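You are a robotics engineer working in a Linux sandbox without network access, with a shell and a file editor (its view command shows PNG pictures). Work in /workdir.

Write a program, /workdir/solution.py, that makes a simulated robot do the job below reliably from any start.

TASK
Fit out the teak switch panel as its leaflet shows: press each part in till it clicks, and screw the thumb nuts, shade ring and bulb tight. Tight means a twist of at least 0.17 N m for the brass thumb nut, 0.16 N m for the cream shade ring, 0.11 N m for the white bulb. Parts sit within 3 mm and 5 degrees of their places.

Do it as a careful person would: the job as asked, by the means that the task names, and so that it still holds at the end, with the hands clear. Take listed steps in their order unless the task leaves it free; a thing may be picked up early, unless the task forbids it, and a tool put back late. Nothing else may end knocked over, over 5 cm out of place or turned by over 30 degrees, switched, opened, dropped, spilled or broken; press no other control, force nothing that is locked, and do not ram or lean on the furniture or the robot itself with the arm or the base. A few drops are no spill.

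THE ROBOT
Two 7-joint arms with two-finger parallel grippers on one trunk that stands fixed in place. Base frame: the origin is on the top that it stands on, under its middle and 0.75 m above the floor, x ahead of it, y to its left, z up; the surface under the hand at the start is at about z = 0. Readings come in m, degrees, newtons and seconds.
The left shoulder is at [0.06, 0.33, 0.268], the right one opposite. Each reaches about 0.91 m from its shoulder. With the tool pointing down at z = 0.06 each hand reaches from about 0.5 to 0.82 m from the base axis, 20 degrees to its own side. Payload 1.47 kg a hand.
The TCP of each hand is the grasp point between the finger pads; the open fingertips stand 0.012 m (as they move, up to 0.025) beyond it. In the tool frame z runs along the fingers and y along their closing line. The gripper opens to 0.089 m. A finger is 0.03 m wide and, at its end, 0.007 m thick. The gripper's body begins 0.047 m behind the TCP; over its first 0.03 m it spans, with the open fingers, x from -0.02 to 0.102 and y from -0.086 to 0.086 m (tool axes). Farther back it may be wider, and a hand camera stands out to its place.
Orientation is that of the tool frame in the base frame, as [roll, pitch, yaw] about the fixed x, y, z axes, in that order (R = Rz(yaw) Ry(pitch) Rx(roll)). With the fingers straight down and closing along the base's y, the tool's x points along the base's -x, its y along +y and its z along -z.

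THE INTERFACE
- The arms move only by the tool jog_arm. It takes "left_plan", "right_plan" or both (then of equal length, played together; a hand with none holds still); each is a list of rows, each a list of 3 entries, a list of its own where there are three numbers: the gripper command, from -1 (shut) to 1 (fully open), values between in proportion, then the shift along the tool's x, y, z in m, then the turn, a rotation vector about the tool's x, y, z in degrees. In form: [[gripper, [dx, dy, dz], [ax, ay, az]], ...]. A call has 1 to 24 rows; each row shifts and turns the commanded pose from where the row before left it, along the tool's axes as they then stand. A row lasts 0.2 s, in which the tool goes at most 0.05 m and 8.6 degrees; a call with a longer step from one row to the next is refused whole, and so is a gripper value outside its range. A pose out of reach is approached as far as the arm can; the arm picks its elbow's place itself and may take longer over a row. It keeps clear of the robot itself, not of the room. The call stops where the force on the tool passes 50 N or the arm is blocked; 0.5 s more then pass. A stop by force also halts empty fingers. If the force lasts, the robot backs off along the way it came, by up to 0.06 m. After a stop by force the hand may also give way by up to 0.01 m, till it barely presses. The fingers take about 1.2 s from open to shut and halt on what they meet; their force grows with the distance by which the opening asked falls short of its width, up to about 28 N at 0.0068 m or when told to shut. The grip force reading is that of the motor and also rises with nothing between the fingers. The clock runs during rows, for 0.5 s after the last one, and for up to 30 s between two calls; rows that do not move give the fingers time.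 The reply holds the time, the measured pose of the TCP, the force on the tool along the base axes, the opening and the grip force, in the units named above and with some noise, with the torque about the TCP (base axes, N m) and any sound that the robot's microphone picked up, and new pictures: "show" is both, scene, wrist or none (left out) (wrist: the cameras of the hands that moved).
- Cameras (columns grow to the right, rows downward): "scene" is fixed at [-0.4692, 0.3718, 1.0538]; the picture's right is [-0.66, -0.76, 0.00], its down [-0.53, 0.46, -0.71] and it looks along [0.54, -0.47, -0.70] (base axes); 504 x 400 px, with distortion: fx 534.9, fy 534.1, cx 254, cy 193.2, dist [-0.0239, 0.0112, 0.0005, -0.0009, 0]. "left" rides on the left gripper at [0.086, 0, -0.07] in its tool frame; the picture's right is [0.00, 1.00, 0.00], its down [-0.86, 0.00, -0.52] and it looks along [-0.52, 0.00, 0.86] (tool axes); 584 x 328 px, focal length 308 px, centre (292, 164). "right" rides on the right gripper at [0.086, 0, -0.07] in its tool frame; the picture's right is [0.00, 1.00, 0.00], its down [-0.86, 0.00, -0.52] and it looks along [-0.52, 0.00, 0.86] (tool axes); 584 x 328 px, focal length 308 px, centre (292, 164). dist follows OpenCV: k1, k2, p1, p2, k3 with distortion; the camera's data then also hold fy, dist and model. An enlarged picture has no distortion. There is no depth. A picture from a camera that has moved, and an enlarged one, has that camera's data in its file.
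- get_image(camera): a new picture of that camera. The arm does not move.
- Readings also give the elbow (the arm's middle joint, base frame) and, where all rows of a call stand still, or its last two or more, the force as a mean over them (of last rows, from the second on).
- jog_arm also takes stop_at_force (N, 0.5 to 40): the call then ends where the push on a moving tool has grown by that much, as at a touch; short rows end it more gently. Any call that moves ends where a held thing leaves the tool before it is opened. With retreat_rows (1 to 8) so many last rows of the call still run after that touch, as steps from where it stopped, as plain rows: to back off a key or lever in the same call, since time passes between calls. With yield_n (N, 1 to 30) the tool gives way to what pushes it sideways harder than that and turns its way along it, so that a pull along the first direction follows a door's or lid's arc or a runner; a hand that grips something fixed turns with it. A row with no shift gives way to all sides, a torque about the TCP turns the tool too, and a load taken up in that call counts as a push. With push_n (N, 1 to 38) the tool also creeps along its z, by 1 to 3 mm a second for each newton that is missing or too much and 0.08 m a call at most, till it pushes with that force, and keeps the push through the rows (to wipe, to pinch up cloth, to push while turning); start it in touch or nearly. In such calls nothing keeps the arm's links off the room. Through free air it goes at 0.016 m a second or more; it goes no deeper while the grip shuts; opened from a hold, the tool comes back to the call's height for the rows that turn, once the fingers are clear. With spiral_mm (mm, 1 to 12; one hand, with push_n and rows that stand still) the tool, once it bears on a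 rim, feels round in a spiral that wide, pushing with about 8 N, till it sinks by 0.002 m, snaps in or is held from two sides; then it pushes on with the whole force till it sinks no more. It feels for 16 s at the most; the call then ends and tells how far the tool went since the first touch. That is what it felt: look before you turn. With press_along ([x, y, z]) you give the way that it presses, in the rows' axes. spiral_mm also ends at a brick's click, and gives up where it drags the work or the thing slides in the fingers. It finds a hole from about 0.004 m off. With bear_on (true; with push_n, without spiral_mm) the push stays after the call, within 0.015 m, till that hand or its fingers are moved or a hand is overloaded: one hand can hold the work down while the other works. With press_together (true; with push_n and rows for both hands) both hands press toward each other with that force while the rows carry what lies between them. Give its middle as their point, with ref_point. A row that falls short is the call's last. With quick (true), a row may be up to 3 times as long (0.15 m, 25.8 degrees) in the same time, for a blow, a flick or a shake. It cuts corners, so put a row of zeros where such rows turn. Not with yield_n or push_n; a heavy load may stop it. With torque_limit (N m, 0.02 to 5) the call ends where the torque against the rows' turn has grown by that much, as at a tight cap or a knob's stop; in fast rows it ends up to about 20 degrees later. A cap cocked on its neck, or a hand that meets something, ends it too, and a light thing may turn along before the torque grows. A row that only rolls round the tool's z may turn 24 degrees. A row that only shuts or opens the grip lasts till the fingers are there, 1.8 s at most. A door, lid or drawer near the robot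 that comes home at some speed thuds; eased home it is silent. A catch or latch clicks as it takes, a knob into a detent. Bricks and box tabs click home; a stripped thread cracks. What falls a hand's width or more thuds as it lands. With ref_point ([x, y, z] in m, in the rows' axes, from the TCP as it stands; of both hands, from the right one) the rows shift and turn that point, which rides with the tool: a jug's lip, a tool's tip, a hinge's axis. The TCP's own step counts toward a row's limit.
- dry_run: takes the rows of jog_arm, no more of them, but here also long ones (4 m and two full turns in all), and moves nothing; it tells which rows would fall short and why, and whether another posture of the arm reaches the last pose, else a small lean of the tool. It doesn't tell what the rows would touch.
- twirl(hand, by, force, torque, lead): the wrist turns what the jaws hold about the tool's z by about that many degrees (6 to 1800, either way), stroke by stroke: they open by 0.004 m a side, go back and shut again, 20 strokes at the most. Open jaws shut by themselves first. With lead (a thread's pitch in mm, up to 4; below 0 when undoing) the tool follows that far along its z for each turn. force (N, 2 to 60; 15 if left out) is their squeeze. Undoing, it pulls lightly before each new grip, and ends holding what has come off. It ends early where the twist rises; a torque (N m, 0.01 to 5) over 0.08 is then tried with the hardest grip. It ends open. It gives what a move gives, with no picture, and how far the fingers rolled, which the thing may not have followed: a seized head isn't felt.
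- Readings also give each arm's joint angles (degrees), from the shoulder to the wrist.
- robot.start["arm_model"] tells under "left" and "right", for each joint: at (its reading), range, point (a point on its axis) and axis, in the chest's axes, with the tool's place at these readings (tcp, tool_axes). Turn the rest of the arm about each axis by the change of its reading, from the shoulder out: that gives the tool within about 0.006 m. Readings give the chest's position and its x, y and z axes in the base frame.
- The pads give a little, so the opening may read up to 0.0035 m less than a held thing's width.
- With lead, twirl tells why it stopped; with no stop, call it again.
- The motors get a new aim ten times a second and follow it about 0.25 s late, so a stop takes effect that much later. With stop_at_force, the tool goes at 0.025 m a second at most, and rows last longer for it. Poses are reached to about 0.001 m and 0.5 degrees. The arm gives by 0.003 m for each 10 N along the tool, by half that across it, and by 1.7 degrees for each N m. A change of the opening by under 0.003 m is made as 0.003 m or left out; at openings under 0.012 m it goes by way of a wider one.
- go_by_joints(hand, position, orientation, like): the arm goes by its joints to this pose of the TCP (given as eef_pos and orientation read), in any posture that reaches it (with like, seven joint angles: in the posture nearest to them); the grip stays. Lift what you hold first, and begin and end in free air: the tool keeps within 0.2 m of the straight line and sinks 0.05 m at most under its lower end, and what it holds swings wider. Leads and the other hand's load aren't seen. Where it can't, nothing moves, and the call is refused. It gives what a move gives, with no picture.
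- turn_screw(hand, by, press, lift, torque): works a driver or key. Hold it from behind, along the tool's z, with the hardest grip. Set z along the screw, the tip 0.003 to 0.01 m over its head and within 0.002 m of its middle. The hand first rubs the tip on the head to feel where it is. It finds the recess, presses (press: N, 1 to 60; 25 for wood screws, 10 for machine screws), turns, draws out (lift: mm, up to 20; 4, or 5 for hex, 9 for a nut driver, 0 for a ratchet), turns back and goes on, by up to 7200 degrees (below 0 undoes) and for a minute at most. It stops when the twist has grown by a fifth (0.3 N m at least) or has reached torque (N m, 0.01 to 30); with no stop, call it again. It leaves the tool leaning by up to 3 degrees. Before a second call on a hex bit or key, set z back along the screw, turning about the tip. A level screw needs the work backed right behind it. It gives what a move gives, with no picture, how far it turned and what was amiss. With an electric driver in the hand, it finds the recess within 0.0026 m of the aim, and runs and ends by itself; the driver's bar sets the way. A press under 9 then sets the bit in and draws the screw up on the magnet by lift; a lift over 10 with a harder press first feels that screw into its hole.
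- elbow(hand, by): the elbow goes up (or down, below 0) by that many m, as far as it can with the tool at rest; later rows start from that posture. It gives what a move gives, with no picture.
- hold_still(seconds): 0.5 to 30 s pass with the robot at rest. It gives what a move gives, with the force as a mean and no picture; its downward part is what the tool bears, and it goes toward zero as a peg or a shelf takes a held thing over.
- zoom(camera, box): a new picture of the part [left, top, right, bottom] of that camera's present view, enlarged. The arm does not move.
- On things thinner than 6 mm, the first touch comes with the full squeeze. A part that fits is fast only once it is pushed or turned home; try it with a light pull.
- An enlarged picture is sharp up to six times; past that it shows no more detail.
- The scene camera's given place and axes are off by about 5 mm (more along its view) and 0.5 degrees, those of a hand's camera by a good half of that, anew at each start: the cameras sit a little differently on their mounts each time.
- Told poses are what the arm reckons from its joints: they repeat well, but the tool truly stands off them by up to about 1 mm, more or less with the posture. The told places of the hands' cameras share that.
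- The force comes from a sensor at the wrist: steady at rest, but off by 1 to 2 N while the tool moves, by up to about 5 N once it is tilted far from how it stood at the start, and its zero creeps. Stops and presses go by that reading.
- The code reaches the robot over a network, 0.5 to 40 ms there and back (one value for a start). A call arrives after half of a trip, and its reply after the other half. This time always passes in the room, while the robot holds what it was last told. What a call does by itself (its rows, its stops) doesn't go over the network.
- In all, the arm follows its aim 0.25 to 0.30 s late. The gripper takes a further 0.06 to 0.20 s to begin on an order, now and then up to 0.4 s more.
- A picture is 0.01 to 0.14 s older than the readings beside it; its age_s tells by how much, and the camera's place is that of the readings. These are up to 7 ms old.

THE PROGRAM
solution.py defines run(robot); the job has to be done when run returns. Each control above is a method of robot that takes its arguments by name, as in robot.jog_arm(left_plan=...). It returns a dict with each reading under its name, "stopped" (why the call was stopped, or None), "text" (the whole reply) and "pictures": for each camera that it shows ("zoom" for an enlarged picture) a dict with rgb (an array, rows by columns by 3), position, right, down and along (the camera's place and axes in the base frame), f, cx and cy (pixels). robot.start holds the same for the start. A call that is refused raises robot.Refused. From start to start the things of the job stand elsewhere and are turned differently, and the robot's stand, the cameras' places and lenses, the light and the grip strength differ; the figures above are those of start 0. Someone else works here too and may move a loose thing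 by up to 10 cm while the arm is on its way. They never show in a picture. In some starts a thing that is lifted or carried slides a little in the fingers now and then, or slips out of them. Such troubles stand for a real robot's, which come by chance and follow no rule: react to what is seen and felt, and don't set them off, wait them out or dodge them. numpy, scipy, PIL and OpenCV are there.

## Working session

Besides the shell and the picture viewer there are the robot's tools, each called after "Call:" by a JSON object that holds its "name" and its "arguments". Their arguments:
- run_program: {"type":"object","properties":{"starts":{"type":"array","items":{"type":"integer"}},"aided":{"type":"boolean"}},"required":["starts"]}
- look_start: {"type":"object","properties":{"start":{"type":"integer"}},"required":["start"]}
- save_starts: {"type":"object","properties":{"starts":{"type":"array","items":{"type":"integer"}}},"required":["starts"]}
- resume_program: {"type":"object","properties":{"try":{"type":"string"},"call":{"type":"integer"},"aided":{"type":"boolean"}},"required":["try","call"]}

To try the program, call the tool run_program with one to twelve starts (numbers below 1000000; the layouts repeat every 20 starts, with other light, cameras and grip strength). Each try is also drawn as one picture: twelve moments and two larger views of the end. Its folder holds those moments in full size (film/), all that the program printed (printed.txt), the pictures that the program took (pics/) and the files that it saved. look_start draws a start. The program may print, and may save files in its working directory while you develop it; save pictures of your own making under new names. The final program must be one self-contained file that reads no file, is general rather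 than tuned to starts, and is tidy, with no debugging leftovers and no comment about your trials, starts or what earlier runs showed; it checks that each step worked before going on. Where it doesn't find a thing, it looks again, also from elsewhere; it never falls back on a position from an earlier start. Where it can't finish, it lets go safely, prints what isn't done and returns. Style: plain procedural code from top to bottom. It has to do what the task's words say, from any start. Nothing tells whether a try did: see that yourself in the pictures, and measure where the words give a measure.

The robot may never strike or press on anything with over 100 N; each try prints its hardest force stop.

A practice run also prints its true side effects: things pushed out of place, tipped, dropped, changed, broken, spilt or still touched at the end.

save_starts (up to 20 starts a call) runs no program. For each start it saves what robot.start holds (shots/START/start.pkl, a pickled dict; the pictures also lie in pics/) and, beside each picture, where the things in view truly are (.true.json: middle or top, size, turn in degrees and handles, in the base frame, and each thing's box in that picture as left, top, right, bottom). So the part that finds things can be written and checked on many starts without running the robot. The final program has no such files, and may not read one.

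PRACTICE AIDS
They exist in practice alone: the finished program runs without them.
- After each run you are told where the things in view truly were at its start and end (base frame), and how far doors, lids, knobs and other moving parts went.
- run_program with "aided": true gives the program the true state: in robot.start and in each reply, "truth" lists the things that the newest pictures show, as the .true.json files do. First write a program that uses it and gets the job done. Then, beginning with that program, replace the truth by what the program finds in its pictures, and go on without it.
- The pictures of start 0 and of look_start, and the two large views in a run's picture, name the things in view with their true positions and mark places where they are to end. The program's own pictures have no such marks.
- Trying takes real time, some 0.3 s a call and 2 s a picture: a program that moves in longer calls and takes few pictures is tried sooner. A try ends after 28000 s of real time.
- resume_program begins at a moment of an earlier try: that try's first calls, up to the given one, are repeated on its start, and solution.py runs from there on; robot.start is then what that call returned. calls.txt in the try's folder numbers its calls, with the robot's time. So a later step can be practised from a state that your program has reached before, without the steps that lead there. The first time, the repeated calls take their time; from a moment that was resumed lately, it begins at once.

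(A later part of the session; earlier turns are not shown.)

```bash
cd /workdir/runs; awk '/===== \(.cover strip/{n++} n==1' 036_start13/log.txt | grep -v '^  t' | cut -c1-220 | head -30; ls 041_start13/pics | tail -30 | tr '\n' ' '; awk '/===== \(.thumb nut/{n++} n==2' 041_start11/log.txt | grep -v '^SPOT' | cut -c1-200 | sed -n 45,140p
```

```text
===== ('cover strip', (-30, -45, 46)) 453 47
SHOT 52
DRAG cover strip left [-0.008  0.014  0.   ] 0.0
SETTLE 0.0051 0.4
SHOT 53
DRAG cover strip left [-0.005  0.009  0.   ] 0.0
SETTLE 0.005 0.4
SHOT 54
DRAG cover strip left [0.   0.03 0.  ] 0.0
SETTLE 0.0042 0.2
SHOT 55
REHEARSED left 6.2 True
PLAN cover strip left seat True c6.2 w54 o61 s0/0 a0 [ 0.413 -0.173  0.005] [ 0.246 -0.195  0.046]
SHOT 56
HOVER cover strip sure 0.84 share 0.84 [0.014 0.759 0.   ] 0.1
SHOT 57
HELD cover strip [-0.32 -0.43 -1.28] [0.  0.6 0. ] 0.78 1
BOARD [ 0.5  -0.11  0.2 ] 0.79
LINE [ -0.016  -0.788 -23.695] 0.8
SHOT 58
HELD cover strip [ 0.04  0.   -0.09] [-0.   0.1  0. ] 0.82 1
BOARD [-0.01 -0.03  0.02] 0.79
LINE [-0.249 -0.518  0.177] 0.38
LOW [-0.251 -0.682  0.723]
SHOT 59
HELD cover strip [-0.08 -0.01 -0.43] [-0.  -0.2 -0. ] 0.82 1
LAID 1.8982520783042984
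SETTLE 0.0059 0.4
===== ('thumb nut', (-143, -45, 56)) 575 86
SHOT 60
476_zoom.json 476_zoom.png 480_zoom.json 480_zoom.png 503_zoom.json 503_zoom.png 508_zoom.json 508_zoom.png 530_zoom.json 530_zoom.png 553_zoom.json 553_zoom.png 557_zoom.json 557_zoom.png 562_zoom.json 562_zoom.png 566_zoom.json 566_zoom.png 570_zoom.json 570_zoom.png 574_zoom.json 574_zoom.png 578_zoom.json 578_zoom.png 583_zoom.json 583_zoom.png 587_zoom.json 587_zoom.png 591_zoom.json 591_zoom.png   t855 jog r 507.8 3.0 125.7 | -180.0 -31.2 -80.0 F -0.3 -1.9 -0.8 T 0.19 -0.06 0.02 g 0.0888 0.1 q 52 38 -7 83 -21 80 133   
SHOT 71
LOOK thumb nut [ 0.514 -0.034  0.009] [('thumb nut', 0.68, 1.0, [0.0, -0.0, 0.0], [])]
  t857 jog r 507.8 3.8 125.9 | 179.9 -31.2 -80.0 F -0.1 -2.0 -1.5 T 0.14 -0.04 0.01 g 0.0399 0.1 q 52 38 -7 82 -21 80 133   
REHEARSED right 2.2 True
  t858 jog r 507.3 3.5 150.9 | -179.9 -31.0 -80.1 F 0.2 -2.1 -1.3 T 0.18 0.00 -0.01 g 0.0399 0.0 q 52 36 -7 81 -21 82 132   
  t862 go_ r 514.4 -34.5 150.2 | 179.7 -0.1 89.8 F 0.4 -0.5 -1.1 T 0.08 0.06 -0.02 g 0.0399 0.0 q 34 18 -1 107 0 54 -57   
  t863 jog r 513.9 -34.4 109.2 | -180.0 0.0 89.8 F 0.2 -0.7 -0.9 T 0.11 0.02 -0.02 g 0.0399 0.1 q 34 22 -0 109 0 49 -57   
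PLAN thumb nut right seat True c2.2 w24 o40 s0/0 a0 [ 0.514 -0.034  0.009] [ 0.216 -0.439  0.056]
  t864 jog r 513.9 -34.4 109.4 | -180.0 0.0 89.8 F 0.3 -0.8 -1.0 T 0.12 0.03 -0.02 g 0.0399 0.0 q 34 21 -0 109 0 49 -57   
SHOT 72
HOVER thumb nut sure 0.68 share 0.68 [0.116 0.568 0.   ] 0.6
  t865 jog r 514.9 -33.9 66.7 | 179.9 0.0 90.3 F 0.1 -0.7 -0.6 T 0.11 0.00 -0.02 g 0.0399 0.1 q 33 26 -0 111 0 43 -57   
  t867 jog r 514.8 -33.6 34.0 | 180.0 0.0 90.3 F 0.3 -0.8 -0.9 T 0.12 0.03 -0.02 g 0.0399 0.1 q 35 30 -2 111 1 39 -58 {'stop_at_force': 5}  
  t868 jog r 514.7 -33.6 34.0 | 179.9 0.0 90.3 F 0.4 -0.5 -0.8 T 0.07 0.02 -0.02 g 0.0231 28.1 q 35 30 -2 111 1 39 -58   
  t870 jog r 514.5 -33.8 84.1 | 180.0 0.0 90.3 F 0.1 -0.8 -1.7 T 0.12 0.01 -0.02 g 0.0231 27.6 q 34 24 -2 110 1 46 -58   
  t871 jog r 514.4 -33.7 150.5 | 180.0 0.0 90.3 F 0.1 -0.8 -1.4 T 0.12 0.00 -0.02 g 0.0231 27.9 q 34 18 -1 107 0 55 -58   
  t872 jog r 514.4 -34.2 209.6 | 180.0 0.0 90.3 F 0.2 -0.7 -1.5 T 0.11 0.02 -0.03 g 0.0231 27.9 q 34 15 -1 102 0 64 -57   
  t875 go_ r 216.1 -439.2 210.1 | -179.9 0.0 2.1 F 0.0 -0.5 -1.3 T 0.09 0.00 -0.03 g 0.0231 28.3 q -43 -63 6 164 6 79 -43   
  t876 jog r 216.6 -438.6 132.2 | -179.9 0.1 2.2 F 0.2 -0.8 -1.6 T 0.11 0.01 -0.02 g 0.0231 28.2 q -41 -60 7 176 7 64 -42   
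  t876 jog r 216.6 -438.7 132.2 | -179.9 0.1 2.2 F 0.0 -0.4 -1.7 T 0.07 -0.01 -0.02 g 0.0231 28.0 q -41 -60 7 176 7 64 -42   
SHOT 73
HELD thumb nut [-1.07 -0.11  0.29] [ 0.   0.1 -0. ] 0.79 1
BOARD [-0.69  0.53 -0.13] 0.74
LINE [  0.051   0.372 -22.742] 0.11
  t878 jog r 215.7 -438.6 109.5 | -179.9 0.1 2.2 F 0.0 -0.6 -1.4 T 0.09 -0.01 -0.02 g 0.0231 28.0 q -40 -57 8 179 7 59 -42   
  t879 jog r 215.8 -438.7 109.7 | -179.9 0.1 2.2 F 0.0 -0.6 -1.5 T 0.09 -0.01 -0.02 g 0.0231 27.9 q -40 -57 8 179 7 59 -42   
SHOT 74
HELD thumb nut [-1.18  0.05  0.81] [-0.  -0.8 -0. ] 0.83 1
BOARD [ 0.04  0.09 -0.01] 0.7
LINE [1.691 0.549 0.595] 0.83
  t881 jog r 218.3 -438.4 100.9 | 179.7 -0.8 2.2 F 0.3 -0.7 -1.6 T 0.11 0.03 -0.03 g 0.0225 28.1 q -41 -57 9 180 9 56 -43 {'stop_at_force': 4.0} STOP 
  t883 jog r 219.0 -438.5 100.9 | 179.8 -0.9 2.2 F 0.6 -2.4 4.0 T 0.03 0.03 -0.01 g 0.0225 27.8 q -40 -56 9 180 9 56 -43 {'push_n': 6, 'yield_n': 1}  
LOW [ 1.509 -0.349  9.605]
  t893 jog r 213.4 -438.4 95.0 | -178.9 -1.2 1.7 F 0.6 -0.1 -0.7 T 0.03 0.01 -0.03 g 0.0221 28.0 q -52 -58 23 180 25 58 -55 {'push_n': 6, 'spiral_mm': 3} STOP ["right hand out of reach, approached as 
SPIRAL [-4.091 -0.249  3.705]
  t913 twi r 213.4 -438.5 94.3 | -180.0 -1.7 31.8 F 0.5 -1.1 -1.3 T 0.18 0.06 -0.02 g 0.0336 0.0 q -48 -58 17 181 19 56 -81 {'by': 90, 'force': 15, 'torque': 0.24, 'lead': 1.0}  ['fingers rolled: 90.0
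  t915 jog r 212.0 -437.6 95.3 | -179.9 -0.1 2.1 F 0.2 -0.7 -1.1 T 0.12 0.02 -0.02 g 0.0336 0.1 q -52 -59 25 180 25 59 -55   
  t935 twi r 212.7 -438.3 95.7 | 179.9 -0.3 32.2 F 0.5 -0.6 -0.9 T 0.10 0.06 -0.02 g 0.0336 0.0 q -42 -57 9 181 10 56 -74 {'by': 90, 'force': 15, 'torque': 0.24, 'lead': 1.0}  ['fingers rolled: 90.0',
  t936 jog r 211.8 -437.8 93.9 | 179.9 -0.1 2.3 F 0.5 -0.8 -1.1 T 0.12 0.06 -0.03 g 0.0336 0.0 q -45 -58 16 181 16 56 -48   
  t957 twi r 213.1 -437.5 95.1 | -179.9 0.2 32.3 F 0.5 -0.9 -1.2 T 0.14 0.05 -0.03 g 0.0336 0.1 q -37 -56 4 181 4 55 -70 {'by': 90, 'force': 15, 'torque': 0.24, 'lead': 1.0}  ['fingers rolled: 90.0', 
  t958 jog r 211.7 -438.0 94.7 | 180.0 -0.2 2.0 F 0.6 -0.7 -1.1 T 0.10 0.08 -0.04 g 0.0336 0.1 q -47 -58 18 181 18 57 -50   
  t980 twi r 212.2 -437.7 95.2 | 179.8 -0.2 32.2 F 0.4 -0.5 -1.1 T 0.08 0.04 -0.03 g 0.0336 0.0 q -39 -57 5 181 6 55 -71 {'by': 90, 'force': 15, 'torque': 0.24, 'lead': 1.0}  ['fingers rolled: 90.0', 
  t981 jog r 211.0 -437.8 94.1 | 179.9 -0.2 2.3 F 0.4 -0.8 -1.0 T 0.11 0.05 -0.03 g 0.0336 0.0 q -52 -60 25 181 25 59 -55   
  t1010 twi r 212.2 -437.5 94.1 | 179.7 -0.1 33.5 F 0.6 -0.4 -0.8 T 0.05 0.07 -0.03 g 0.0336 0.0 q -51 -59 24 181 24 58 -85 {'by': 90, 'force': 15, 'torque': 0.24, 'lead': 1.0}  ['fingers rolled: 90.0
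  t1012 jog r 211.9 -437.6 93.8 | 179.9 0.0 2.0 F 0.5 -0.4 -0.9 T 0.05 0.05 -0.03 g 0.0336 0.0 q -52 -59 24 181 25 58 -54   
  t1032 twi r 211.8 -437.8 94.5 | 179.9 -0.2 32.3 F 0.5 -0.6 -1.1 T 0.09 0.07 -0.03 g 0.034 0.0 q -50 -59 22 181 22 58 -83 {'by': 90, 'force': 15, 'torque': 0.24, 'lead': 1.0}  ['fingers rolled: 90.0'
  t1033 jog r 211.8 -437.7 93.3 | 179.9 -0.1 1.9 F 0.5 -0.7 -1.3 T 0.09 0.07 -0.03 g 0.034 0.0 q -52 -59 25 181 26 58 -54   
  t1053 twi r 212.0 -437.2 92.8 | -179.8 -0.1 31.7 F 0.5 -0.7 -1.1 T 0.10 0.07 -0.02 g 0.034 0.1 q -48 -57 19 181 20 57 -80 {'by': 90, 'force': 15, 'torque': 0.24, 'lead': 1.0}  ['fingers rolled: 90.0
  t1055 jog r 211.9 -437.7 92.9 | -180.0 0.1 2.3 F 0.4 -0.6 -1.1 T 0.09 0.05 -0.02 g 0.034 0.1 q -52 -59 25 181 25 58 -54   
  t1075 twi r 211.8 -437.2 92.4 | 179.8 0.3 32.3 F 0.6 -0.5 -0.9 T 0.06 0.08 -0.04 g 0.0336 0.0 q -52 -59 26 181 25 58 -84 {'by': 90, 'force': 15, 'torque': 0.24, 'lead': 1.0}  ['fingers rolled: 90.0'
  t1076 jog r 212.1 -437.8 93.2 | -180.0 0.2 2.5 F 0.7 -0.5 -1.0 T 0.05 0.09 -0.03 g 0.0336 0.1 q -52 -58 25 180 25 58 -55   
  t1096 twi r 211.5 -437.3 93.0 | 179.9 0.1 32.5 F 0.5 -0.5 -1.1 T 0.06 0.06 -0.04 g 0.0336 0.1 q -51 -59 24 181 24 58 -84 {'by': 90, 'force': 15, 'torque': 0.24, 'lead': 1.0}  ['fingers rolled: 90.0'
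  t1098 jog r 211.8 -437.5 92.7 | 180.0 0.2 2.1 F 0.7 -0.5 -1.2 T 0.05 0.08 -0.03 g 0.0336 0.0 q -52 -58 25 181 25 58 -54   
  t1118 twi r 212.0 -436.6 92.4 | -179.8 0.3 31.7 F 0.5 -0.3 -1.1 T 0.03 0.05 -0.03 g 0.0336 0.1 q -51 -58 25 180 25 58 -83 {'by': 90, 'force': 15, 'torque': 0.24, 'lead': 1.0}  ['fingers rolled: 90.0
  t1120 jog r 211.9 -437.7 92.3 | 180.0 -0.1 2.4 F 0.5 -0.5 -1.2 T 0.06 0.06 -0.03 g 0.0336 0.2 q -50 -58 23 181 23 57 -53   
  t1148 twi r 211.6 -436.9 91.8 | -179.7 0.0 33.6 F 0.7 -0.5 -1.2 T 0.05 0.09 -0.04 g 0.0336 0.0 q -50 -58 22 181 22 57 -84 {'by': 90, 'force': 15, 'torque': 0.24, 'lead': 1.0}  ['fingers rolled: 90.0
  t1150 jog r 212.3 -437.0 92.4 | 179.9 0.1 2.2 F 0.4 -0.5 -1.3 T 0.06 0.04 -0.04 g 0.0336 0.0 q -51 -58 24 181 24 58 -53   
  t1187 twi r 211.9 -436.0 92.5 | -180.0 0.4 32.4 F 0.7 -0.4 -1.4 T 0.04 0.07 -0.03 g 0.0336 0.1 q -50 -58 23 181 23 58 -82 {'by': 90, 'force': 15, 'torque': 0.24, 'lead': 1.0}  ['fingers rolled: 90.0
  t1189 jog r 211.6 -437.1 91.7 | 179.9 0.2 2.1 F 0.6 -0.2 -1.6 T 0.01 0.08 -0.04 g 0.0336 0.1 q -50 -58 23 181 23 57 -53   
  t1225 twi r 211.3 -436.5 90.6 | 179.9 0.3 22.2 F 0.5 -0.4 -1.4 T 0.02 0.09 -0.01 g 0.0235 28.4 q -52 -59 26 181 26 58 -75 {'by': 90, 'force': 15, 'torque': 0.24, 'lead': 1.0} STOP ['fingers rolled: 
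SCREWED [-0.457  1.214 -0.695] the arm has no room for the strokes
  t1226 jog r 211.4 -436.5 90.5 | 179.9 0.2 22.2 F 0.7 -0.4 -1.5 T 0.04 0.08 -0.03 g 0.0315 0.1 q -51 -58 24 181 24 58 -73   
  t1227 jog r 211.1 -436.7 150.8 | 179.9 0.2 22.2 F 0.6 -0.3 -1.6 T 0.02 0.07 -0.04 g 0.0315 0.0 q -53 -66 19 174 18 72 -73   
  t1228 jog r 211.1 -436.7 150.8 | 179.9 0.2 22.2 F 0.6 -0.4 -1.5 T 0.04 0.06 -0.03 g 0.0315 0.1 q -53 -66 19 174 18 72 -73   
SHOT 75
BOARD [-2.68  1.02 -1.01] 0.76
SEEN thumb nut [(2.5, 0.66), (4.1, 0.7), (4.5, 0.69), (8.3, 0.34)]
SETBACK thumb nut no hand gets at the thumb nut
SETBACK thumb nut no hand gets at the thumb nut
SETBACK thumb nut no hand gets at the thumb nut
SETBACK thumb nut no hand gets at the thumb nut
SETBACK thumb nut no hand gets at the thumb nut
SETBACK thumb nut no hand gets at the thumb nut
SETBACK thumb nut no hand gets at the thumb nut
SETBACK thumb nut no hand gets at the thumb nut
SETBACK thumb nut no hand gets at the thumb nut
SETBACK thumb nut no hand gets at the thumb nut
SETBACK thumb nut no hand gets at the thumb nut
SETBACK thumb nut no hand gets at the thumb nut
SETBACK thumb nut no hand gets at the thumb nut
  t1232 go_ r 115.0 -645.3 360.2 | -179.9 -0.1 -80.0 F 0.8 -0.2 -1.6 T 0.01 0.09 -0.03 g 0.0315 0.0 q -77 -30 -2 123 -1 87 1   
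  t1233 jog r 115.4 -645.1 360.1 | -179.9 -0.1 -79.9 F 0.9 -0.3 -1.4 T 0.03 0.10 -0.03 g 0.0315 0.1 q -77 -30 -2 123 -1 87 1   
  t1235 go_ r -273.1 -728.7 300.3 | 179.8 0.0 -130.1 F 0.9 -0.3 -1.4 T 0.03 0.10 -0.03 g 0.0315 0.1 q -126 8 -4 96 0 77 -0   
```

```bash
cd /workdir/dev; cat c0.py | head -290
```

```text
from p0 import *

# ---------------------------------------------------------------- keeping clear


def box_points(low, high, spacing):
    """Points (m) over the surface of a box that is given in mm."""
    axes = [np.linspace(a, b, int(np.ceil(abs(b - a) / spacing)) + 1) for a, b in zip(low, high)]
    grid = np.stack(np.meshgrid(*axes), -1).reshape(-1, 3)
    return grid[np.any((grid == low) | (grid == high), 1)] * MM


def gripper_boxes(opening, width):
    """Boxes (mm, tool frame) of one finger and its links, at this opening round a thing of this width."""
    inner, tip = opening / MM / 2, tip_reach(width) / MM
    return [((-16, inner, tip - 10), (16, inner + 7, tip)), ((-16, inner, tip - 43), (16, inner + 13, tip - 10)),
            ((-17, inner, tip - 62), (17, inner + 20, tip - 43)), ((-19, 20, -80), (19, min(inner + 51, 87), tip - 62))]


GRIPPER_BULK = np.vstack([box_points((-27, -53, -80), (27, 53, -45), 14), box_points((-55, -45, -130), (40, 45, -80), 16),
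                          box_points((68, -16, -105), (111, 16, -68), 11), box_points((-40, -40, -250), (40, 40, -130), 20)])
COLUMN = make_shape([turned([(63, 0), (63, 10)]), turned([(50, 10), (50, 150), (70, 200), (70, 330)])])
MAST = make_shape([turned([(48, 0), (48, 70)]), turned([(22, 70), (22, 900)])])
# What the first look round doesn't cover may hold a wall (ahead), or other work and its leaflet (to the left).
UNSEEN = [(make_shape([block(200, 3000, 0, 1000)]), shift(0.76)), (make_shape([block(700, 500, 0, 160)]), shift(0.35, 0.97)),
          (make_shape([np.vstack([oblong(250, 600, 0), oblong(100, 600, 270, x=75)])]), shift(0.6, 0.89))]


@functools.lru_cache(maxsize=None)
def gripper_points(opening, width):
    """Points over the fingers, and over the rest of the gripper."""
    boxes = gripper_boxes(opening, width)
    fingers = np.vstack([box_points(low, high, 4.5) for low, high in boxes[:2]])
    links = np.vstack([box_points(low, high, 10) for low, high in boxes[2:]])
    return np.vstack([fingers, fingers * [1, -1, 1]]), np.vstack([links, links * [1, -1, 1], GRIPPER_BULK])


def finger_shape(gap):
    """Both fingers as they stand in the hand's own pictures."""
    outline = [(gap / MM / 2 + y, tip_reach(gap) / MM + z) for y, z in ((0, 0), (7, 0), (0, -62), (21, -62))]
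    return dict(make_shape([np.array([[x, side * y, z] for x in (-16, 16) for y, z in outline]) * MM
                            for side in (1, -1)]), halo=MM)


def trunk():
    return [(MAST, np.eye(4))] + [(COLUMN, shift(*SHOULDER[hand][:2])) for hand in HANDS]


def clearance(points, obstacles, enough):
    """The least distance from the points to the obstacles, up to enough; below 0 inside one."""
    least, low, high = enough, points.min(0), points.max(0)
    for shape, pose in obstacles:
        middle = carried(pose, shape["middle"])
        if np.linalg.norm(middle - np.clip(middle, low, high)) > shape["radius"] + max(least, 0):
            continue
        local = carried(inverse(pose), points)
        local = local[np.all((local > shape["low"] - least) & (local < shape["high"] + least), 1)]
        for body in shape["bodies"] if len(local) else []:
            least = min(least, (local @ body["planes"][:, :3].T + body["planes"][:, 3]).max(1).min())
    return least


def surroundings(*without):
    """Shapes and poses of all that is known to stand on the table, and of the unseen room round it."""
    return trunk() + UNSEEN + [(thing["shape"], thing["pose"]) for thing in state["things"]
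                                   if not any(thing is other for other in without)]


def middle_of(thing):
    return carried(thing["pose"], thing["shape"]["middle"])


def the(name):
    return next((thing for thing in state["things"] if thing["kind"] == name), None)


def loose_parts():
    return [thing for thing in state["things"] if thing["kind"] in PARTS and "seat" not in thing]


def forget(things):
    state["things"] = [thing for thing in state["things"] if not any(thing is other for other in things)]


def skin(shape):
    """Points over a shape, close enough together to tell its distance from other things."""
    if "skin" not in shape:
        runs = [np.linspace(start, end, 2 + int(np.linalg.norm(end - start) / 0.008)) for start, end in shape["edges"][:, :2]]
        shape["skin"] = np.unique(np.vstack(runs).round(3), axis=0)
    return shape["skin"]


def gap_between(one, other, enough=0.05):
    return min(clearance(carried(a["pose"], skin(a["shape"])), [(b["shape"], b["pose"])], enough)
               for a, b in ((one, other), (other, one)))


def berth(hand, tool, opening):
    """By how much a hand stays outside what the robot keeps free round the columns, their feet and the waiting arm's
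    shoulder. Each ball on the gripper has its least distance from the cores of these."""
    half = opening / MM / 2
    balls = [(x, side * (half + 3), 18, 74) for x in (-8, 8) for side in (1, -1)]
    balls += [(0, side * (half / 2 + 51), -46, 73) for side in (1, -1)]
    balls = np.array(balls + [(0, 0, -79, 114), (0, 0, -114, 123), (0, 0, -200, 116), (88, 0, -78, 85)]) * MM
    cores = [[(x - back, y, 0), (x + front, y, height)] for x, y, _ in SHOULDER.values()
             for back, front, height in ((0, 0, 0.31), (0.037, 0.017, 0.068))]
    boss = SHOULDER[other_hand(hand)] * [1, 1.11, 1] + [0.045, 0, 0]
    cores = np.array(cores + [[boss - 0.08 * UP, boss]])
    places = carried(tool, balls[:, :3])[:, None]
    return (np.linalg.norm(places - np.clip(places, cores[:, 0], cores[:, 1]), axis=2) - balls[:, 3:]).min()


def crowding(hand, tool, opening, width, obstacles):
    """The cost of standing at this pose, the fingers opened round a thing of some width: 0 with room all round,
    infinite where something would be hit or where the robot keeps its hands from itself."""
    spare = berth(hand, tool, opening)
    posture = easiest_posture(hand, tool) if spare > -0.002 else None
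    if posture is None:
        return np.inf
    fingers, bulk = (carried(tool, points) for points in gripper_points(opening, width))
    arm = forearm(posture)
    near = clearance(fingers, obstacles, 0.008)
    far = min(clearance(bulk, obstacles, 0.04), bulk[:, 2].min(), arm[:, 2].min() - 0.06,
              clearance(arm, obstacles[3:], 0.1) - 0.06, np.linalg.norm(arm[:, :2], axis=1).min() - 0.06)
    if near < 0.0008 or fingers[:, 2].min() < 0.001 or far < 0.004:
        return np.inf
    behind = max(0, 0.02 - posture["wrist"][0]) * (abs(posture["wrist"][1]) < SHOULDER["left"][1])
    return 4 * np.exp(-near / 0.0015) + 3 * np.exp(-far / 0.012) + 5 * np.exp(-spare / 0.007) + 60 * behind


def other_hand(hand):
    return HANDS[hand == "left"]


def hand_points(opening, held=None):
    """Points over the gripper and the part that it holds."""
    points = list(gripper_points(round(opening, 3), round(opening, 3)))
    return np.vstack(points + ([carried(inverse(held["hold"]), skin(held["thing"]["shape"]))] if held else []))


def own_points(hand):
    """Points over a gripper as it is told to stand, and over what it holds."""
    opening = (state["grip"][hand] + 1) / 2 * WIDEST if state["grip"][hand] > -1 else finger_gap(hand)
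    return hand_points(opening, state["held"] if state["held"] and state["held"]["hand"] == hand else None)


def keeps_clear(clouds, obstacles, least, most):
    """Whether points that move from cloud to cloud keep a margin from the table and the obstacles. The margin grows
    from the least, or what there is at the start, to the most with the way from either end."""
    def room(cloud):
        return min(clearance(cloud, obstacles, most), cloud[:, 2].min())

    ends = [(clouds[0], min(least, room(clouds[0]) - 0.001)), (clouds[-1], least)]
    return all(room(cloud) >= min(most, *(base + 0.3 * np.abs(cloud - end)[:, :2].max() for end, base in ends))
               for cloud in clouds[::-1])


def line_clear(start, goal, points):
    clouds = [carried(pose, points) for pose in poses_between(start, [start, goal], 0.02, 8)]
    return keeps_clear(clouds, surroundings(), 0.001, 0.015)


def swing_clear(hand, first, last, points):
    """Whether the arm keeps clear, and near enough to the straight way, as its joints go evenly between two postures."""
    count = 3 + int(np.abs(last["joints"] - first["joints"]).max() / 4)
    stages = [posture_of(hand, joints) for joints in np.linspace(first["joints"], last["joints"], count)]
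    places = np.array([stage["tool"][:3, 3] for stage in stages])
    straight = np.linspace(places[0], places[-1], 40)
    stray = np.linalg.norm(places[:, None] - straight, axis=2).min(1).max()
    return (stray < 0.18 and places[:, 2].min() > straight[:, 2].min() - 0.04
            and keeps_clear([forearm(stage) for stage in stages], surroundings()[3:], 0.065, 0.085)
            and keeps_clear([carried(stage["tool"], points) for stage in stages], surroundings(), 0.008, 0.03))


# ---------------------------------------------------------------- getting about

CRUISE = (0.15, 0.21, 0.28, 0.35)


def bearing_of(hand, pose):
    return heading(pose[:3, 3] - SHOULDER[hand])


def station(hand, bearing, radius=0.32, height=0.36):
    """The posture with the tool straight down at a place in free air, given from the shoulder's column."""
    return easiest_posture(hand, shift(*SHOULDER[hand][:2], height) @ turn("z", bearing) @ shift(radius) @ turn("x", 180))


def poses_over(hand, pose, height):
    """Poses so much higher: straight up, back along the fingers, and up and away from either column or toward its own."""
    own, other = (height / 2 * turn("z", bearing_of(side, pose))[:3, 0] for side in (hand, other_hand(hand)))
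    return [raised(pose, height), pose @ shift(z=-height)] + [shift(*way) @ raised(pose, height) for way in (own, other, -own)]


def rise(hand, height):
    goals = poses_over(hand, state["aim"][hand], height)
    return jog(hand, [next((goal for goal in goals if in_reach(hand, [goal])), goals[0])])


def by_joints(hand, posture):
    """Takes the arm to a posture. Tells whether it got there."""
    tool = posture["tool"]
    try:
        reply = call("go_by_joints", hand=hand, position=tool[:3, 3].tolist(), like=posture["joints"].tolist(),
                     orientation=Rotation.from_matrix(tool[:3, :3]).as_euler("xyz", degrees=True).tolist())
    except state["robot"].Refused as e:
        log("JOINTS REFUSED", str(e)[:200])  # DEV
        return False
    if np.abs(joint_angles(hand) - posture["joints"]).max() > 12: log("JOINTS OFF", (joint_angles(hand) - posture["joints"]).round())  # DEV
    if reply["stopped"]:
        raise Setback("the arm was stopped on its way")
    if apart(tool, tool_pose(hand))[0] < 0.002:
        state["aim"][hand] = tool
    return True


def go_straight(hand, goal, after, points):
    """Takes the tool straight to a pose if the way is open and it can go on from there. Tells whether it did."""
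    if not line_clear(state["aim"][hand], goal, points) or not in_reach(hand, [goal, *after]):
        return False
    there = jog(hand, [goal])
    if state["reading"]["stopped"]:
        raise Setback("the arm was stopped on its way")
    return there


def lookout(hand, bearing):
    """A high station near this bearing with nothing else near."""
    side = 1 if hand == "left" else -1
    return station(hand, side * np.clip(side * bearing, -50, 80))


def straighten(hand):
    """Draws a hand that stands high in to a lookout and lets the arm take its easiest posture there."""
    start = state["aim"][hand]
    rest = lookout(hand, bearing_of(hand, start))
    drawn_in = shift(*(rest["tool"] - start)[:3, 3]) @ start
    if line_clear(start, drawn_in, own_points(hand)):
        jog(hand, [drawn_in])
    if tool_pose(hand)[2, 3] > 0.28:
        by_joints(hand, rest)


def swings(hand, there, height, points):
    """Yields lists of postures by which the arm can swing to stand over a posture, at about this height."""
    now, goal, gap = posture_of(hand, joint_angles(hand)), there["tool"], finger_gap(hand)
    bearings = np.linspace(bearing_of(hand, now["tool"]), bearing_of(hand, goal), 3)
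    routes = [[], [lookout(hand, bearings[1])], [station(hand, bearing, 0.16) for bearing in bearings]]
    for pose in poses_over(hand, goal, height - goal[2, 3]) if goal[2, 3] < height - 0.01 else [goal]:
        over = easiest_posture(hand, pose, there)
        spare = [berth(hand, step, gap) for step in poses_between(goal, [goal, pose], 0.02, 8)]
        if (over and np.abs(over["joints"] - there["joints"]).max() < 100 and min(spare) > min(0.003, spare[0] - 0.001)
                and line_clear(pose, goal, points)):
            for vias in routes if height > CRUISE[0] else [[]]:
                rolls = np.linspace(now["joints"][6], over["joints"][6], len(vias) + 2)[1:]
                stops = [posture_of(hand, np.r_[via["joints"][:6], roll]) for via, roll in zip(vias, rolls)] + [over]
                if all(swing_clear(hand, first, last, points) for first, last in zip([now] + stops, stops)):
                    yield stops


def swing_over(hand, there, points, lowest):
    """Rises no higher than need be and swings the arm to stand over a posture. Returns the posture reached, or None."""
    for height in [height for height in CRUISE if height >= lowest]:
        if tool_pose(hand)[2, 3] < height - 0.01:
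            rise(hand, height - tool_pose(hand)[2, 3])
        for stops in itertools.islice(swings(hand, there, height, points), 3):
            if by_joints(hand, stops[0]):
                if all(by_joints(hand, stop) for stop in stops[1:]):
                    return stops[-1]
                break
    return None


def travel(hand, goal, after=(), lowest=0.0):
    """Takes the tool, and what it holds, over all that stands on the table to a pose in free air from which it can go
    on through some more poses. Tells whether it got there."""
    points = own_points(hand)
    there = easiest_posture(hand, goal, easiest_posture(hand, after[0]) if after else None)
    if not there:
        return False
    if np.abs(there["joints"] - joint_angles(hand)).max() < 30 and go_straight(hand, goal, after, points):
        return True
    over = swing_over(hand, there, points, lowest)
    if not over:
        log("TRAVEL no swing")  # DEV
        straighten(hand)
        over = swing_over(hand, there, points, lowest)
    if not over or go_straight(hand, goal, after, points):
        return bool(over)
    log("TRAVEL no descent")  # DEV
```

```bash
cd /workdir/dev; cat c0.py | tail -n +291
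```

```text
    return (over["tool"] is not goal and swing_clear(hand, over, there, points) and by_joints(hand, there)
            and go_straight(hand, goal, after, points))


def reach(hand, goal, after=()):
    if not travel(hand, goal, after):
        raise Setback("there is no way for the arm")


# An arm that waits stands out on its own side, where it leaves the most room for the other; it comes and goes by its gate.
GATE = {"left": station("left", 80), "right": station("right", -80)}
PARKING = {"left": station("left", 130, 0.52, 0.3), "right": station("right", -130, 0.52, 0.3)}


def is_parked(hand):
    return apart(PARKING[hand]["tool"], tool_pose(hand))[0] < 0.02


def park(hand):
    if not is_parked(hand):
        reach(hand, GATE[hand]["tool"])
        by_joints(hand, PARKING[hand])


def use(hand):
    """Gets one hand ready for work, with the other out of its way."""
    park(other_hand(hand))
    state["busy"] = hand
    if is_parked(hand):
        by_joints(hand, GATE[hand])


# ---------------------------------------------------------------- choosing a grasp

LEANS = (0, -12, 12, -22, 22, -32, 32, -40, 40, -45, 45, -50, 50, -55, 55)
BACK = 0.075
STROKE = 90
GENTLE, STEEP = 25, 56
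STRAIGHT_DOWN = -31


def cheapest_first(entries, *tests):
    """Yields the entries, cheapest first. Each test adds to an entry's cost, and is only made when it matters."""
    queue = [(entry["cost"], number, 0, entry) for number, entry in enumerate(entries)]
    heapq.heapify(queue)
    while queue:
        cost, number, done, entry = heapq.heappop(queue)
        if done == len(tests):
            yield dict(entry, cost=cost)
        else:
            cost += tests[done](entry)
            if np.isfinite(cost):
                heapq.heappush(queue, (cost, number, done + 1, entry))


def remembering(function):
    """A function of a hand, a pose and some sizes that works each answer out only once."""
    answers = {}

    def answer(hand, pose, *sizes):
        key = (hand, (pose.round(4) + 0.0).tobytes(), *sizes)
        if key not in answers:
            answers[key] = function(hand, pose, *sizes)
        return answers[key]
    return answer


posture_at = remembering(easiest_posture)


def strain_at(hand, *tools):
    """The greatest strain at some poses; infinite if one is out of reach or the wrist must unwind between them."""
    postures = [posture_at(hand, tool) for tool in tools]
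    if not all(postures) or np.ptp([posture["joints"][6] for posture in postures]) > 150:
        return np.inf
    return max(posture["strain"] for posture in postures)


def finger_place(grip, lean, poses):
    """The tool's pose in a part's frame that lays the pads best on a grip's faces, clear of the table at all poses."""
    across = np.array([np.cos(np.radians(lean)), -np.sin(np.radians(lean))])
    ahead = np.array([across[1], -across[0]])
    face = np.stack(np.meshgrid(np.linspace(-1, 1, 7) * grip["half"] + grip["middle"],
                                np.linspace(grip["low"], grip["high"], 9)), -1).reshape(-1, 2)
    centre = face.mean(0)
    tips = centre + np.stack(np.meshgrid(np.arange(-20, 20.1, 2), np.arange(-20, 20.1, 1)), -1).reshape(-1, 2)
    for side in (-16, 16):
        if grip["cost"] or across[0] > 0.5:
            tips = tips[(tips + side * across)[:, 1] >= grip["deepest"]]
        for pose in poses:
            up = (pose @ grip["frame"])[2]
            tips = tips[(tips + side * across) @ up[[0, 2]] + up[3] / MM - abs(up[1]) * (grip["width"] / 2 + 12) >= 2.5]
    offsets = face[None] - tips[:, None]
    touched = (np.abs(offsets @ across) < 15) & (offsets @ ahead < -1) & (offsets @ ahead > -34)
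    if not touched.any():
        return None, np.inf
    aside = np.abs(touched @ face[:, 0] / np.maximum(touched.sum(1), 1) - grip["middle"])
    cost = 0.12 / (touched.mean(1) + 0.01) + aside / 15 + np.linalg.norm(tips - 13 * ahead - centre, axis=1) / 40
    along, height = tips[cost.argmin()] * MM
    tool = shift(along, 0, height) @ turn("y", lean) @ turn("x", 180) @ shift(z=-tip_reach(grip["width"] * MM))
    return grip["frame"] @ tool, cost.min() + grip["cost"]


def slant(tool):
    return np.degrees(np.arccos(np.clip(-tool[2, 2], -1, 1)))


def askew_pose(pose, degrees):
    """A pose turned about the upright through its own place."""
    return shift(*pose[:3, 3]) @ turn("z", degrees) @ shift(*-pose[:3, 3]) @ pose


def pick_pose(pose, grasp):
    return askew_pose(pose, grasp["askew"]) @ grasp["hold"]


def grasps(name, pose, landing, hands, steepest=STEEP, makeshift=False):
    """Ways to hold a part that lies at this pose, so that it can also be set down as landing shows. Makeshift ways hold
    it by one end, or come askew and turn it as the fingers shut."""
    kind = KINDS[name]
    floors = {0.0} | {other["pose"][2, 3] + KINDS[other["kind"]]["deck"] * MM for other in state["things"]
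                      if "deck" in KINDS.get(other["kind"], {}) and other["kind"] != name
                      and clearance(carried(pose, kind["shape"]["points"]), [(other["shape"], other["pose"])], 1) < 0.02}
    ends = [dict(grip, half=5, middle=side * grip["half"], cost=grip["cost"] + 1.5)
            for grip in kind["grips"] for side in (1, -1) if makeshift and grip["half"] >= 15]
    found = []
    for grip, bearing in itertools.product(kind["grips"] + ends, range(0, 1 if kind["turns"] else 180, 30)):
        grip = dict(grip, frame=turn("z", bearing) @ grip["frame"])
        up, up_later = (pose @ grip["frame"])[2], (landing @ grip["frame"])[2]
        if max(abs(up[1]), abs(up_later[1])) > 0.45:
            continue
        askews = (0, -15, 15, -30, 30) if makeshift and min(2 * grip["half"], 30) >= grip["width"] else [0]
        for lean, floor in itertools.product(np.degrees(np.arctan2(up_later[0], up_later[2])) + LEANS, floors):
            axes = grip["frame"] @ turn("y", lean) @ turn("x", 180)
            if slant(pose @ axes) > STEEP or slant(landing @ axes) > steepest:
                continue
            held, cost = finger_place(grip, lean, [raised(pose, -floor), landing])
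            cost += (slant(landing @ axes) / 30) ** 2 + (slant(pose @ axes) / 60) ** 2
            for hand, roll, askew in itertools.product(hands, (0, 180), askews) if np.isfinite(cost) else []:
                hold = held @ turn("z", roll)
                flat_sight = (slant(landing @ hold @ turn("y", STRAIGHT_DOWN)) / 62) ** 4
                found.append({"hand": hand, "hold": hold, "width": grip["width"] * MM, "askew": askew,
                              "cost": cost + flat_sight + abs(askew) / 8 + 0.4 * (hand != state["busy"])})
    return found


def picking(pose, obstacles):
    """Two tests for grasps of a part at this pose: the arm's strain, and the room for the opened fingers."""
    @remembering
    def room(hand, tool, width, span):
        cost, opening = min((crowding(hand, tool, span + spare, width, obstacles) + 0.003 / spare, span + spare)
                            for spare in (0.016, 0.011, 0.007))
        if np.isfinite(cost):
            cost += crowding(hand, tool @ shift(z=-BACK), opening, width, obstacles) / 2
        return cost, opening

    def roomy(grasp):
        span = round(grasp["width"] + 0.04 * abs(np.sin(np.radians(grasp["askew"]))), 4)
        cost, grasp["opening"] = room(grasp["hand"], pick_pose(pose, grasp), grasp["width"], span)
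        return cost
    return (lambda grasp: 0.6 * strain_at(grasp["hand"], pick_pose(pose, grasp))), roomy


def placing(obstacles):
    """Two tests for grasps with a goal: the arm's strain there, and the room for the fingers to let go."""
    room = remembering(lambda hand, tool, width: crowding(hand, tool, width + 0.008, width, obstacles))

    def tools(plan):
        return [plan["goal"] @ plan["hold"] @ turn("z", roll) for roll in plan.get("rolls", [0])]
    return (lambda plan: strain_at(plan["hand"], *tools(plan)),
            lambda plan: max(room(plan["hand"], tool, plan["width"]) for tool in tools(plan)))


def alike_turns(name):
    """The turns about its own z after which a part looks the same."""
    return [turn("z", angle) for angle in np.arange(0, 360, 360 / (KINDS[name]["turns"] or 12))]


def seat_grasps(name, pose, seat, steepest=GENTLE):
    """Each grasp of a part at this pose with each way to turn it into its seat."""
    kind = KINDS[name]
    steepest, rolls = (1, [0, STROKE / 2, STROKE]) if "thread" in kind else (STEEP if "plug" in kind else steepest, [0])
    return [dict(grasp, goal=seat @ alike, seating=True, rolls=rolls)
            for grasp in grasps(name, pose, seat, state["calibrated"], steepest) for alike in alike_turns(name)]


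def direct_plans(thing, seat, steepest, unheeded=()):
    """Ways to take a part straight to its seat, best first."""
    reach, room = picking(thing["pose"], surroundings(*unheeded))
    reach_later, room_later = placing(surroundings(thing, *unheeded))
    yield from cheapest_first(seat_grasps(thing["kind"], thing["pose"], seat, steepest), reach, reach_later, room, room_later)


def best_of_each_hand(entries, count, *tests):
    return [entry for hand in HANDS for entry in
            itertools.islice(cheapest_first([entry for entry in entries if entry["hand"] == hand], *tests), count)]


def resting_poses(name):
    """One pose for each side that a part can lie on; a plug doesn't stand on its pins."""
    poses = [rest @ alike for rest, _ in RESTS[name] for alike in alike_turns(name)
             if rest[2, 2] < 0.9 or "plug" not in KINDS[name]]
    return list({(pose[2, :3].round(2) + 0.0).tobytes(): pose for pose in reversed(poses)}.values())


def landings(thing):
    """The ways to set a part down on the table: as it lies, or nearer to upright."""
    poses = resting_poses(thing["kind"])
    same = max(poses, key=lambda pose: pose[2, :3] @ thing["pose"][2, :3])
    return [same] + [pose for pose in poses if pose[2, 2] > same[2, 2] + 0.4]


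def ferry_plans(thing, seat, spots, unheeded=()):
    """Ways to set a part down on a free spot from where it can go to its seat (or anywhere, with no seat), best first."""
    name, others = thing["kind"], surroundings(thing, *unheeded)
    plans = []
    for landing in landings(thing) if spots else []:
        choices = grasps(name, thing["pose"], landing, HANDS, makeshift=True)
        picks = best_of_each_hand(choices, 8, *picking(thing["pose"], surroundings(*unheeded)))
        onward = None if seat is None else best_of_each_hand(seat_grasps(name, landing, seat), 6, *placing(others))
        for (spot, cost), angle in itertools.product(spots if onward != [] else [], range(0, 360, 30)):
            goal = shift(*spot) @ turn("z", angle) @ landing
            plans += [dict(pick, goal=goal, onward=onward, seating=False, cost=pick["cost"] + cost - 4 * landing[2, 2]
                           + min((later["cost"] for later in onward or []), default=0)) for pick in picks]
    ways_on = {}

    def way_on(plan):
        key = plan["goal"].tobytes()
        if plan["onward"] and key not in ways_on:
            best = next(cheapest_first(plan["onward"], *picking(plan["goal"], others)), {"cost": np.inf})
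            ways_on[key] = best["cost"] - min(later["cost"] for later in plan["onward"])
        return ways_on.get(key, 0)
    yield from cheapest_first(plans, *placing(others), way_on)
```

```bash
cd /workdir/dev; cat k1.py; cat t23.py; cat x5.py
```

```text
from r0 import *

# ---------------------------------------------------------------- the arm's postures

JOINT_RANGE = np.array([[-172, 172], [-115, 116], [-172, 172], [5, 180.7], [-172, 172], [-5, 175], [-170, 170]])
UPPER_ARM = np.array([0.0525, 0.0, 0.293])
FOREARM = np.array([-0.0775, 0.0, 0.3425])
WRIST = np.array([-0.076, 0.0, 0.247])
JOINT_SENSE = {"left": np.array([-1, 1, -1, 1, -1, 1, -1]), "right": np.ones(7)}


def turns(axis, degrees):
    return Rotation.from_euler(axis, np.reshape(degrees, (-1, 1)), degrees=True).as_matrix()


def posture_of(hand, joints):
    """Where the elbow and the wrist lie and how the tool stands at these joint angles."""
    angles = joints * JOINT_SENSE[hand]
    elbow = shift(*SHOULDER[hand]) @ turn("z", angles[0]) @ turn("y", angles[1]) @ turn("z", angles[2]) @ shift(*UPPER_ARM)
    wrist = elbow @ turn("y", angles[3]) @ shift(*FOREARM) @ turn("z", angles[4]) @ turn("y", angles[5])
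    tool = wrist @ shift(*WRIST) @ turn("z", angles[6] + 180)
    return {"joints": joints, "tool": tool, "elbow": elbow[:3, 3], "wrist": wrist[:3, 3]}


def easiest_posture(hand, tool, like=None):
    """The elbow-up posture of least strain for a tool pose, near another posture if one is given; None out of reach."""
    shoulder = SHOULDER[hand]
    roll = np.arange(-168.0, 169, 3)
    wrist_axes = tool[:3, :3] @ turns("z", -roll - 180)
    line = tool[:3, 3] - wrist_axes @ WRIST - shoulder
    span = np.linalg.norm(line, axis=1)
    line /= span[:, None]
    upper, fore = np.linalg.norm(UPPER_ARM), np.linalg.norm(FOREARM)
    crook = np.arctan2(UPPER_ARM[0], UPPER_ARM[2]) - np.arctan2(FOREARM[0], FOREARM[2])
    bend = np.arccos(np.clip((span ** 2 - upper ** 2 - fore ** 2) / (2 * upper * fore), -1, 1)) + crook
    inner = UPPER_ARM + turns("y", np.degrees(bend)) @ FOREARM
    lean = np.arctan2(inner[:, 0], inner[:, 2])
    along = np.sum(wrist_axes[:, :, 1] * line, 1)
    side = wrist_axes[:, :, 1] - along[:, None] * line
    size = np.linalg.norm(side, axis=1) + 1e-9
    side /= size[:, None]
    cosine = -along / size / np.tan(bend - lean)
    best = None
    for way in (1, -1):
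        sine = way * np.sqrt(np.clip(1 - cosine ** 2, 0, 1))
        normal = side * np.clip(cosine, -1, 1)[:, None] + np.cross(line, side) * sine[:, None]
        arm = np.stack([normal, np.cross(line, normal), line], 2) @ turns("y", -np.degrees(lean))
        rest = (arm @ turns("y", np.degrees(bend))).transpose(0, 2, 1) @ wrist_axes
        flip = np.where(arm[:, 2, 0] < 0, 1, -1)
        joints = np.degrees([np.arctan2(flip * arm[:, 1, 2], flip * arm[:, 0, 2]),
                             flip * np.arccos(np.clip(arm[:, 2, 2], -1, 1)),
                             np.arctan2(flip * arm[:, 2, 1], -flip * arm[:, 2, 0]), bend,
                             np.arctan2(-rest[:, 0, 1], rest[:, 1, 1]), np.arctan2(-rest[:, 2, 0], rest[:, 2, 2]),
                             np.radians(roll)]).T
        room = np.minimum(joints - JOINT_RANGE[:, 0], JOINT_RANGE[:, 1] - joints)
        strain = (joints[:, 2] / 50) ** 2 + (joints[:, 4] / 100) ** 2
        strain += np.sum(np.exp(-room / [9, 9, 9, 4, 9, 9, 20]), 1)
        strain += np.exp((span - upper - fore) / 0.015) * 2
        if like:
            strain += np.sum(((joints * JOINT_SENSE[hand] - like["joints"]) / 40) ** 2, 1)
        strain[(room.min(1) < 0) | (np.abs(cosine) > 1) | (span > upper + fore - 0.002)] = np.inf
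        k = strain.argmin()
        if np.isfinite(strain[k]) and (best is None or strain[k] < best["strain"]):
            best = {"joints": joints[k] * JOINT_SENSE[hand], "strain": strain[k], "tool": tool,
                    "elbow": shoulder + arm[k] @ UPPER_ARM, "wrist": shoulder + line[k] * span[k]}
    return best


def forearm(posture):
    return np.linspace(posture["wrist"], posture["elbow"], 5)
from t20 import *
def show(run,n,name,xy,place):
    setup(run,n,'right'); th=near(name,xy); print(run,name,middle_of(th),round(heading(th['pose'][:,0])))
    seat=the('board')['pose']@shift(*np.array(place)*MM)
    for tag,gen in (('direct',direct_plans(th,seat,GENTLE)),('ferry',ferry_plans(th,seat,free_spots(th,seat[:3,3])))):
      seen=[]
      for p in itertools.islice(gen,400):
        h=p['hand']; tool=pick_pose(th['pose'],p)
        if tried_before(seen,h,tool): continue
        seen.append((h,tool))
        if len(seen)>5: break
        setup2(h); goal=tool@shift(z=-BACK); there=easiest_posture(h,goal,easiest_posture(h,tool)); pts=hand_points(p['opening'])
        print(' ',tag,h,round(p['cost'],1),'slant',round(slant(tool)),'to',round(heading(-tool[:,2])),'w',p['width'],'a',p['askew'],'berth',round(berth(h,tool,p['opening'])*1000),there['joints'].round(),[bool(next(swings(h,there,z,pts),None)) for z in CRUISE])
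    t0=time.time(); st=drag_steps(th); print(time.time()-t0,len(st))
    for p in itertools.islice(fingertip_plans(th,st),0,9,3): print('  drag',p['hand'],round(p['cost'],1),p['step'],round(slant(p['tool'])),round(heading(-p['tool'][:,2])),round(berth(p['hand'],p['tool'],0)*1000),p['on top'],round(abs(p['tool'][2,1]),2))
def setup2(hand):
    post=GATE[hand]; state['reading']={hand+'_joint angles':post['joints'],hand+'_finger_gap':0.03}; state['aim'][hand]=post['tool']; state['grip'][hand]=-0.3
if __name__=='__main__':
    show('036_start16',15,'red module',[0.05,-0.24],(-117,-45,15))
    show('036_start13',74,'thumb nut',[0.086,-0.25],(83,-45,56))
    show('036_start110',105,'knob',[0.16,-0.33],(134,-45,45.5))
    show('036_start110',15,'knob',[0.16,-0.33],(134,-45,45.5))
import pickle,time
np.set_printoptions(precision=3,suppress=True,linewidth=200,legacy='1.25')
LOG=open('log.txt','w')
def log(*a): print(*a,file=LOG,flush=True)
def trace(control,a):
    r=state['reading']
    h=a.get('hand') or ('left' if 'left_plan' in a else 'right')
    extra=[l[:330] for l in r['text'].split('\n') if not l.startswith(('left_','right_','chest','clock','stops so')) and 'joints allow' not in l and 'force on the tool changed' not in l]
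    f=lambda v,n=1:' '.join(f'{x:.{n}f}' for x in v)
    opt={k:v for k,v in a.items() if k not in('hand','left_plan','right_plan','position','orientation','like','press_along')}
    log(f"  t{r['clock']:.0f}",control[:3],h[0],f(np.array(r[h+'_eef_pos'])*1000),'|',f(r[h+'_orientation']),'F',f(r[h+'_wrist_force']),'T',f(r[h+'_wrist_torque'],2),'g',r[h+'_finger_gap'],r[h+'_grasp_force'],'q',f(r[h+'_joint angles'],0),opt or '','STOP' if r['stopped'] else '',extra or '')
SHOTS=[]
def brief(t): return {k:(v if k!='shape' else v['points'] if t['kind'] not in KINDS else None) for k,v in t.items() if k!='guesses'}
def keep_shot(reply,view):
    held=state['held']; picture=dict(reply['pictures']['zoom'],truth=reply.get('truth'))
    if not SHOTS: log('KEYS',list(reply))
    SHOTS.append(dict({k:v for k,v in picture.items() if k!='rgb'},hand=view['hand'],tool=view['tool'],gap=finger_gap(view['hand']),mount=dict(state['mount']),tint=dict(state['table tint']),lost=list(state['lost']),
        things=[brief(t) for t in state['things']],held=held and dict(held,thing=brief(held['thing'])),clock=state['reading']['clock']))
    log('SHOT',len(SHOTS)-1)
    if len(SHOTS)%10==0: dump()
def dump(): pickle.dump((SHOTS,{k:state.get(k) for k in('bare','top','calibrated','told mount')}),open('shots.pkl','wb'))
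def log_plan(tag,th,p): log(tag,th['kind'],p['hand'],f"seat {p['seating']} c{p['cost']:.1f} w{p['width']*1000:.0f} o{p['opening']*1000:.0f} s{slant(pick_pose(th['pose'],p)):.0f}/{slant(p['goal']@p['hold']):.0f} a{p['askew']}",middle_of(th),p['goal'][:3,3])
def log_things():
    for t in state['things']: log('THING',t['kind'],middle_of(t),round(t['pose'][2,2],1),round(t.get('sure',0),2),(t['shape']['high']-t['shape']['low']) if t['kind'] not in KINDS else '')
```

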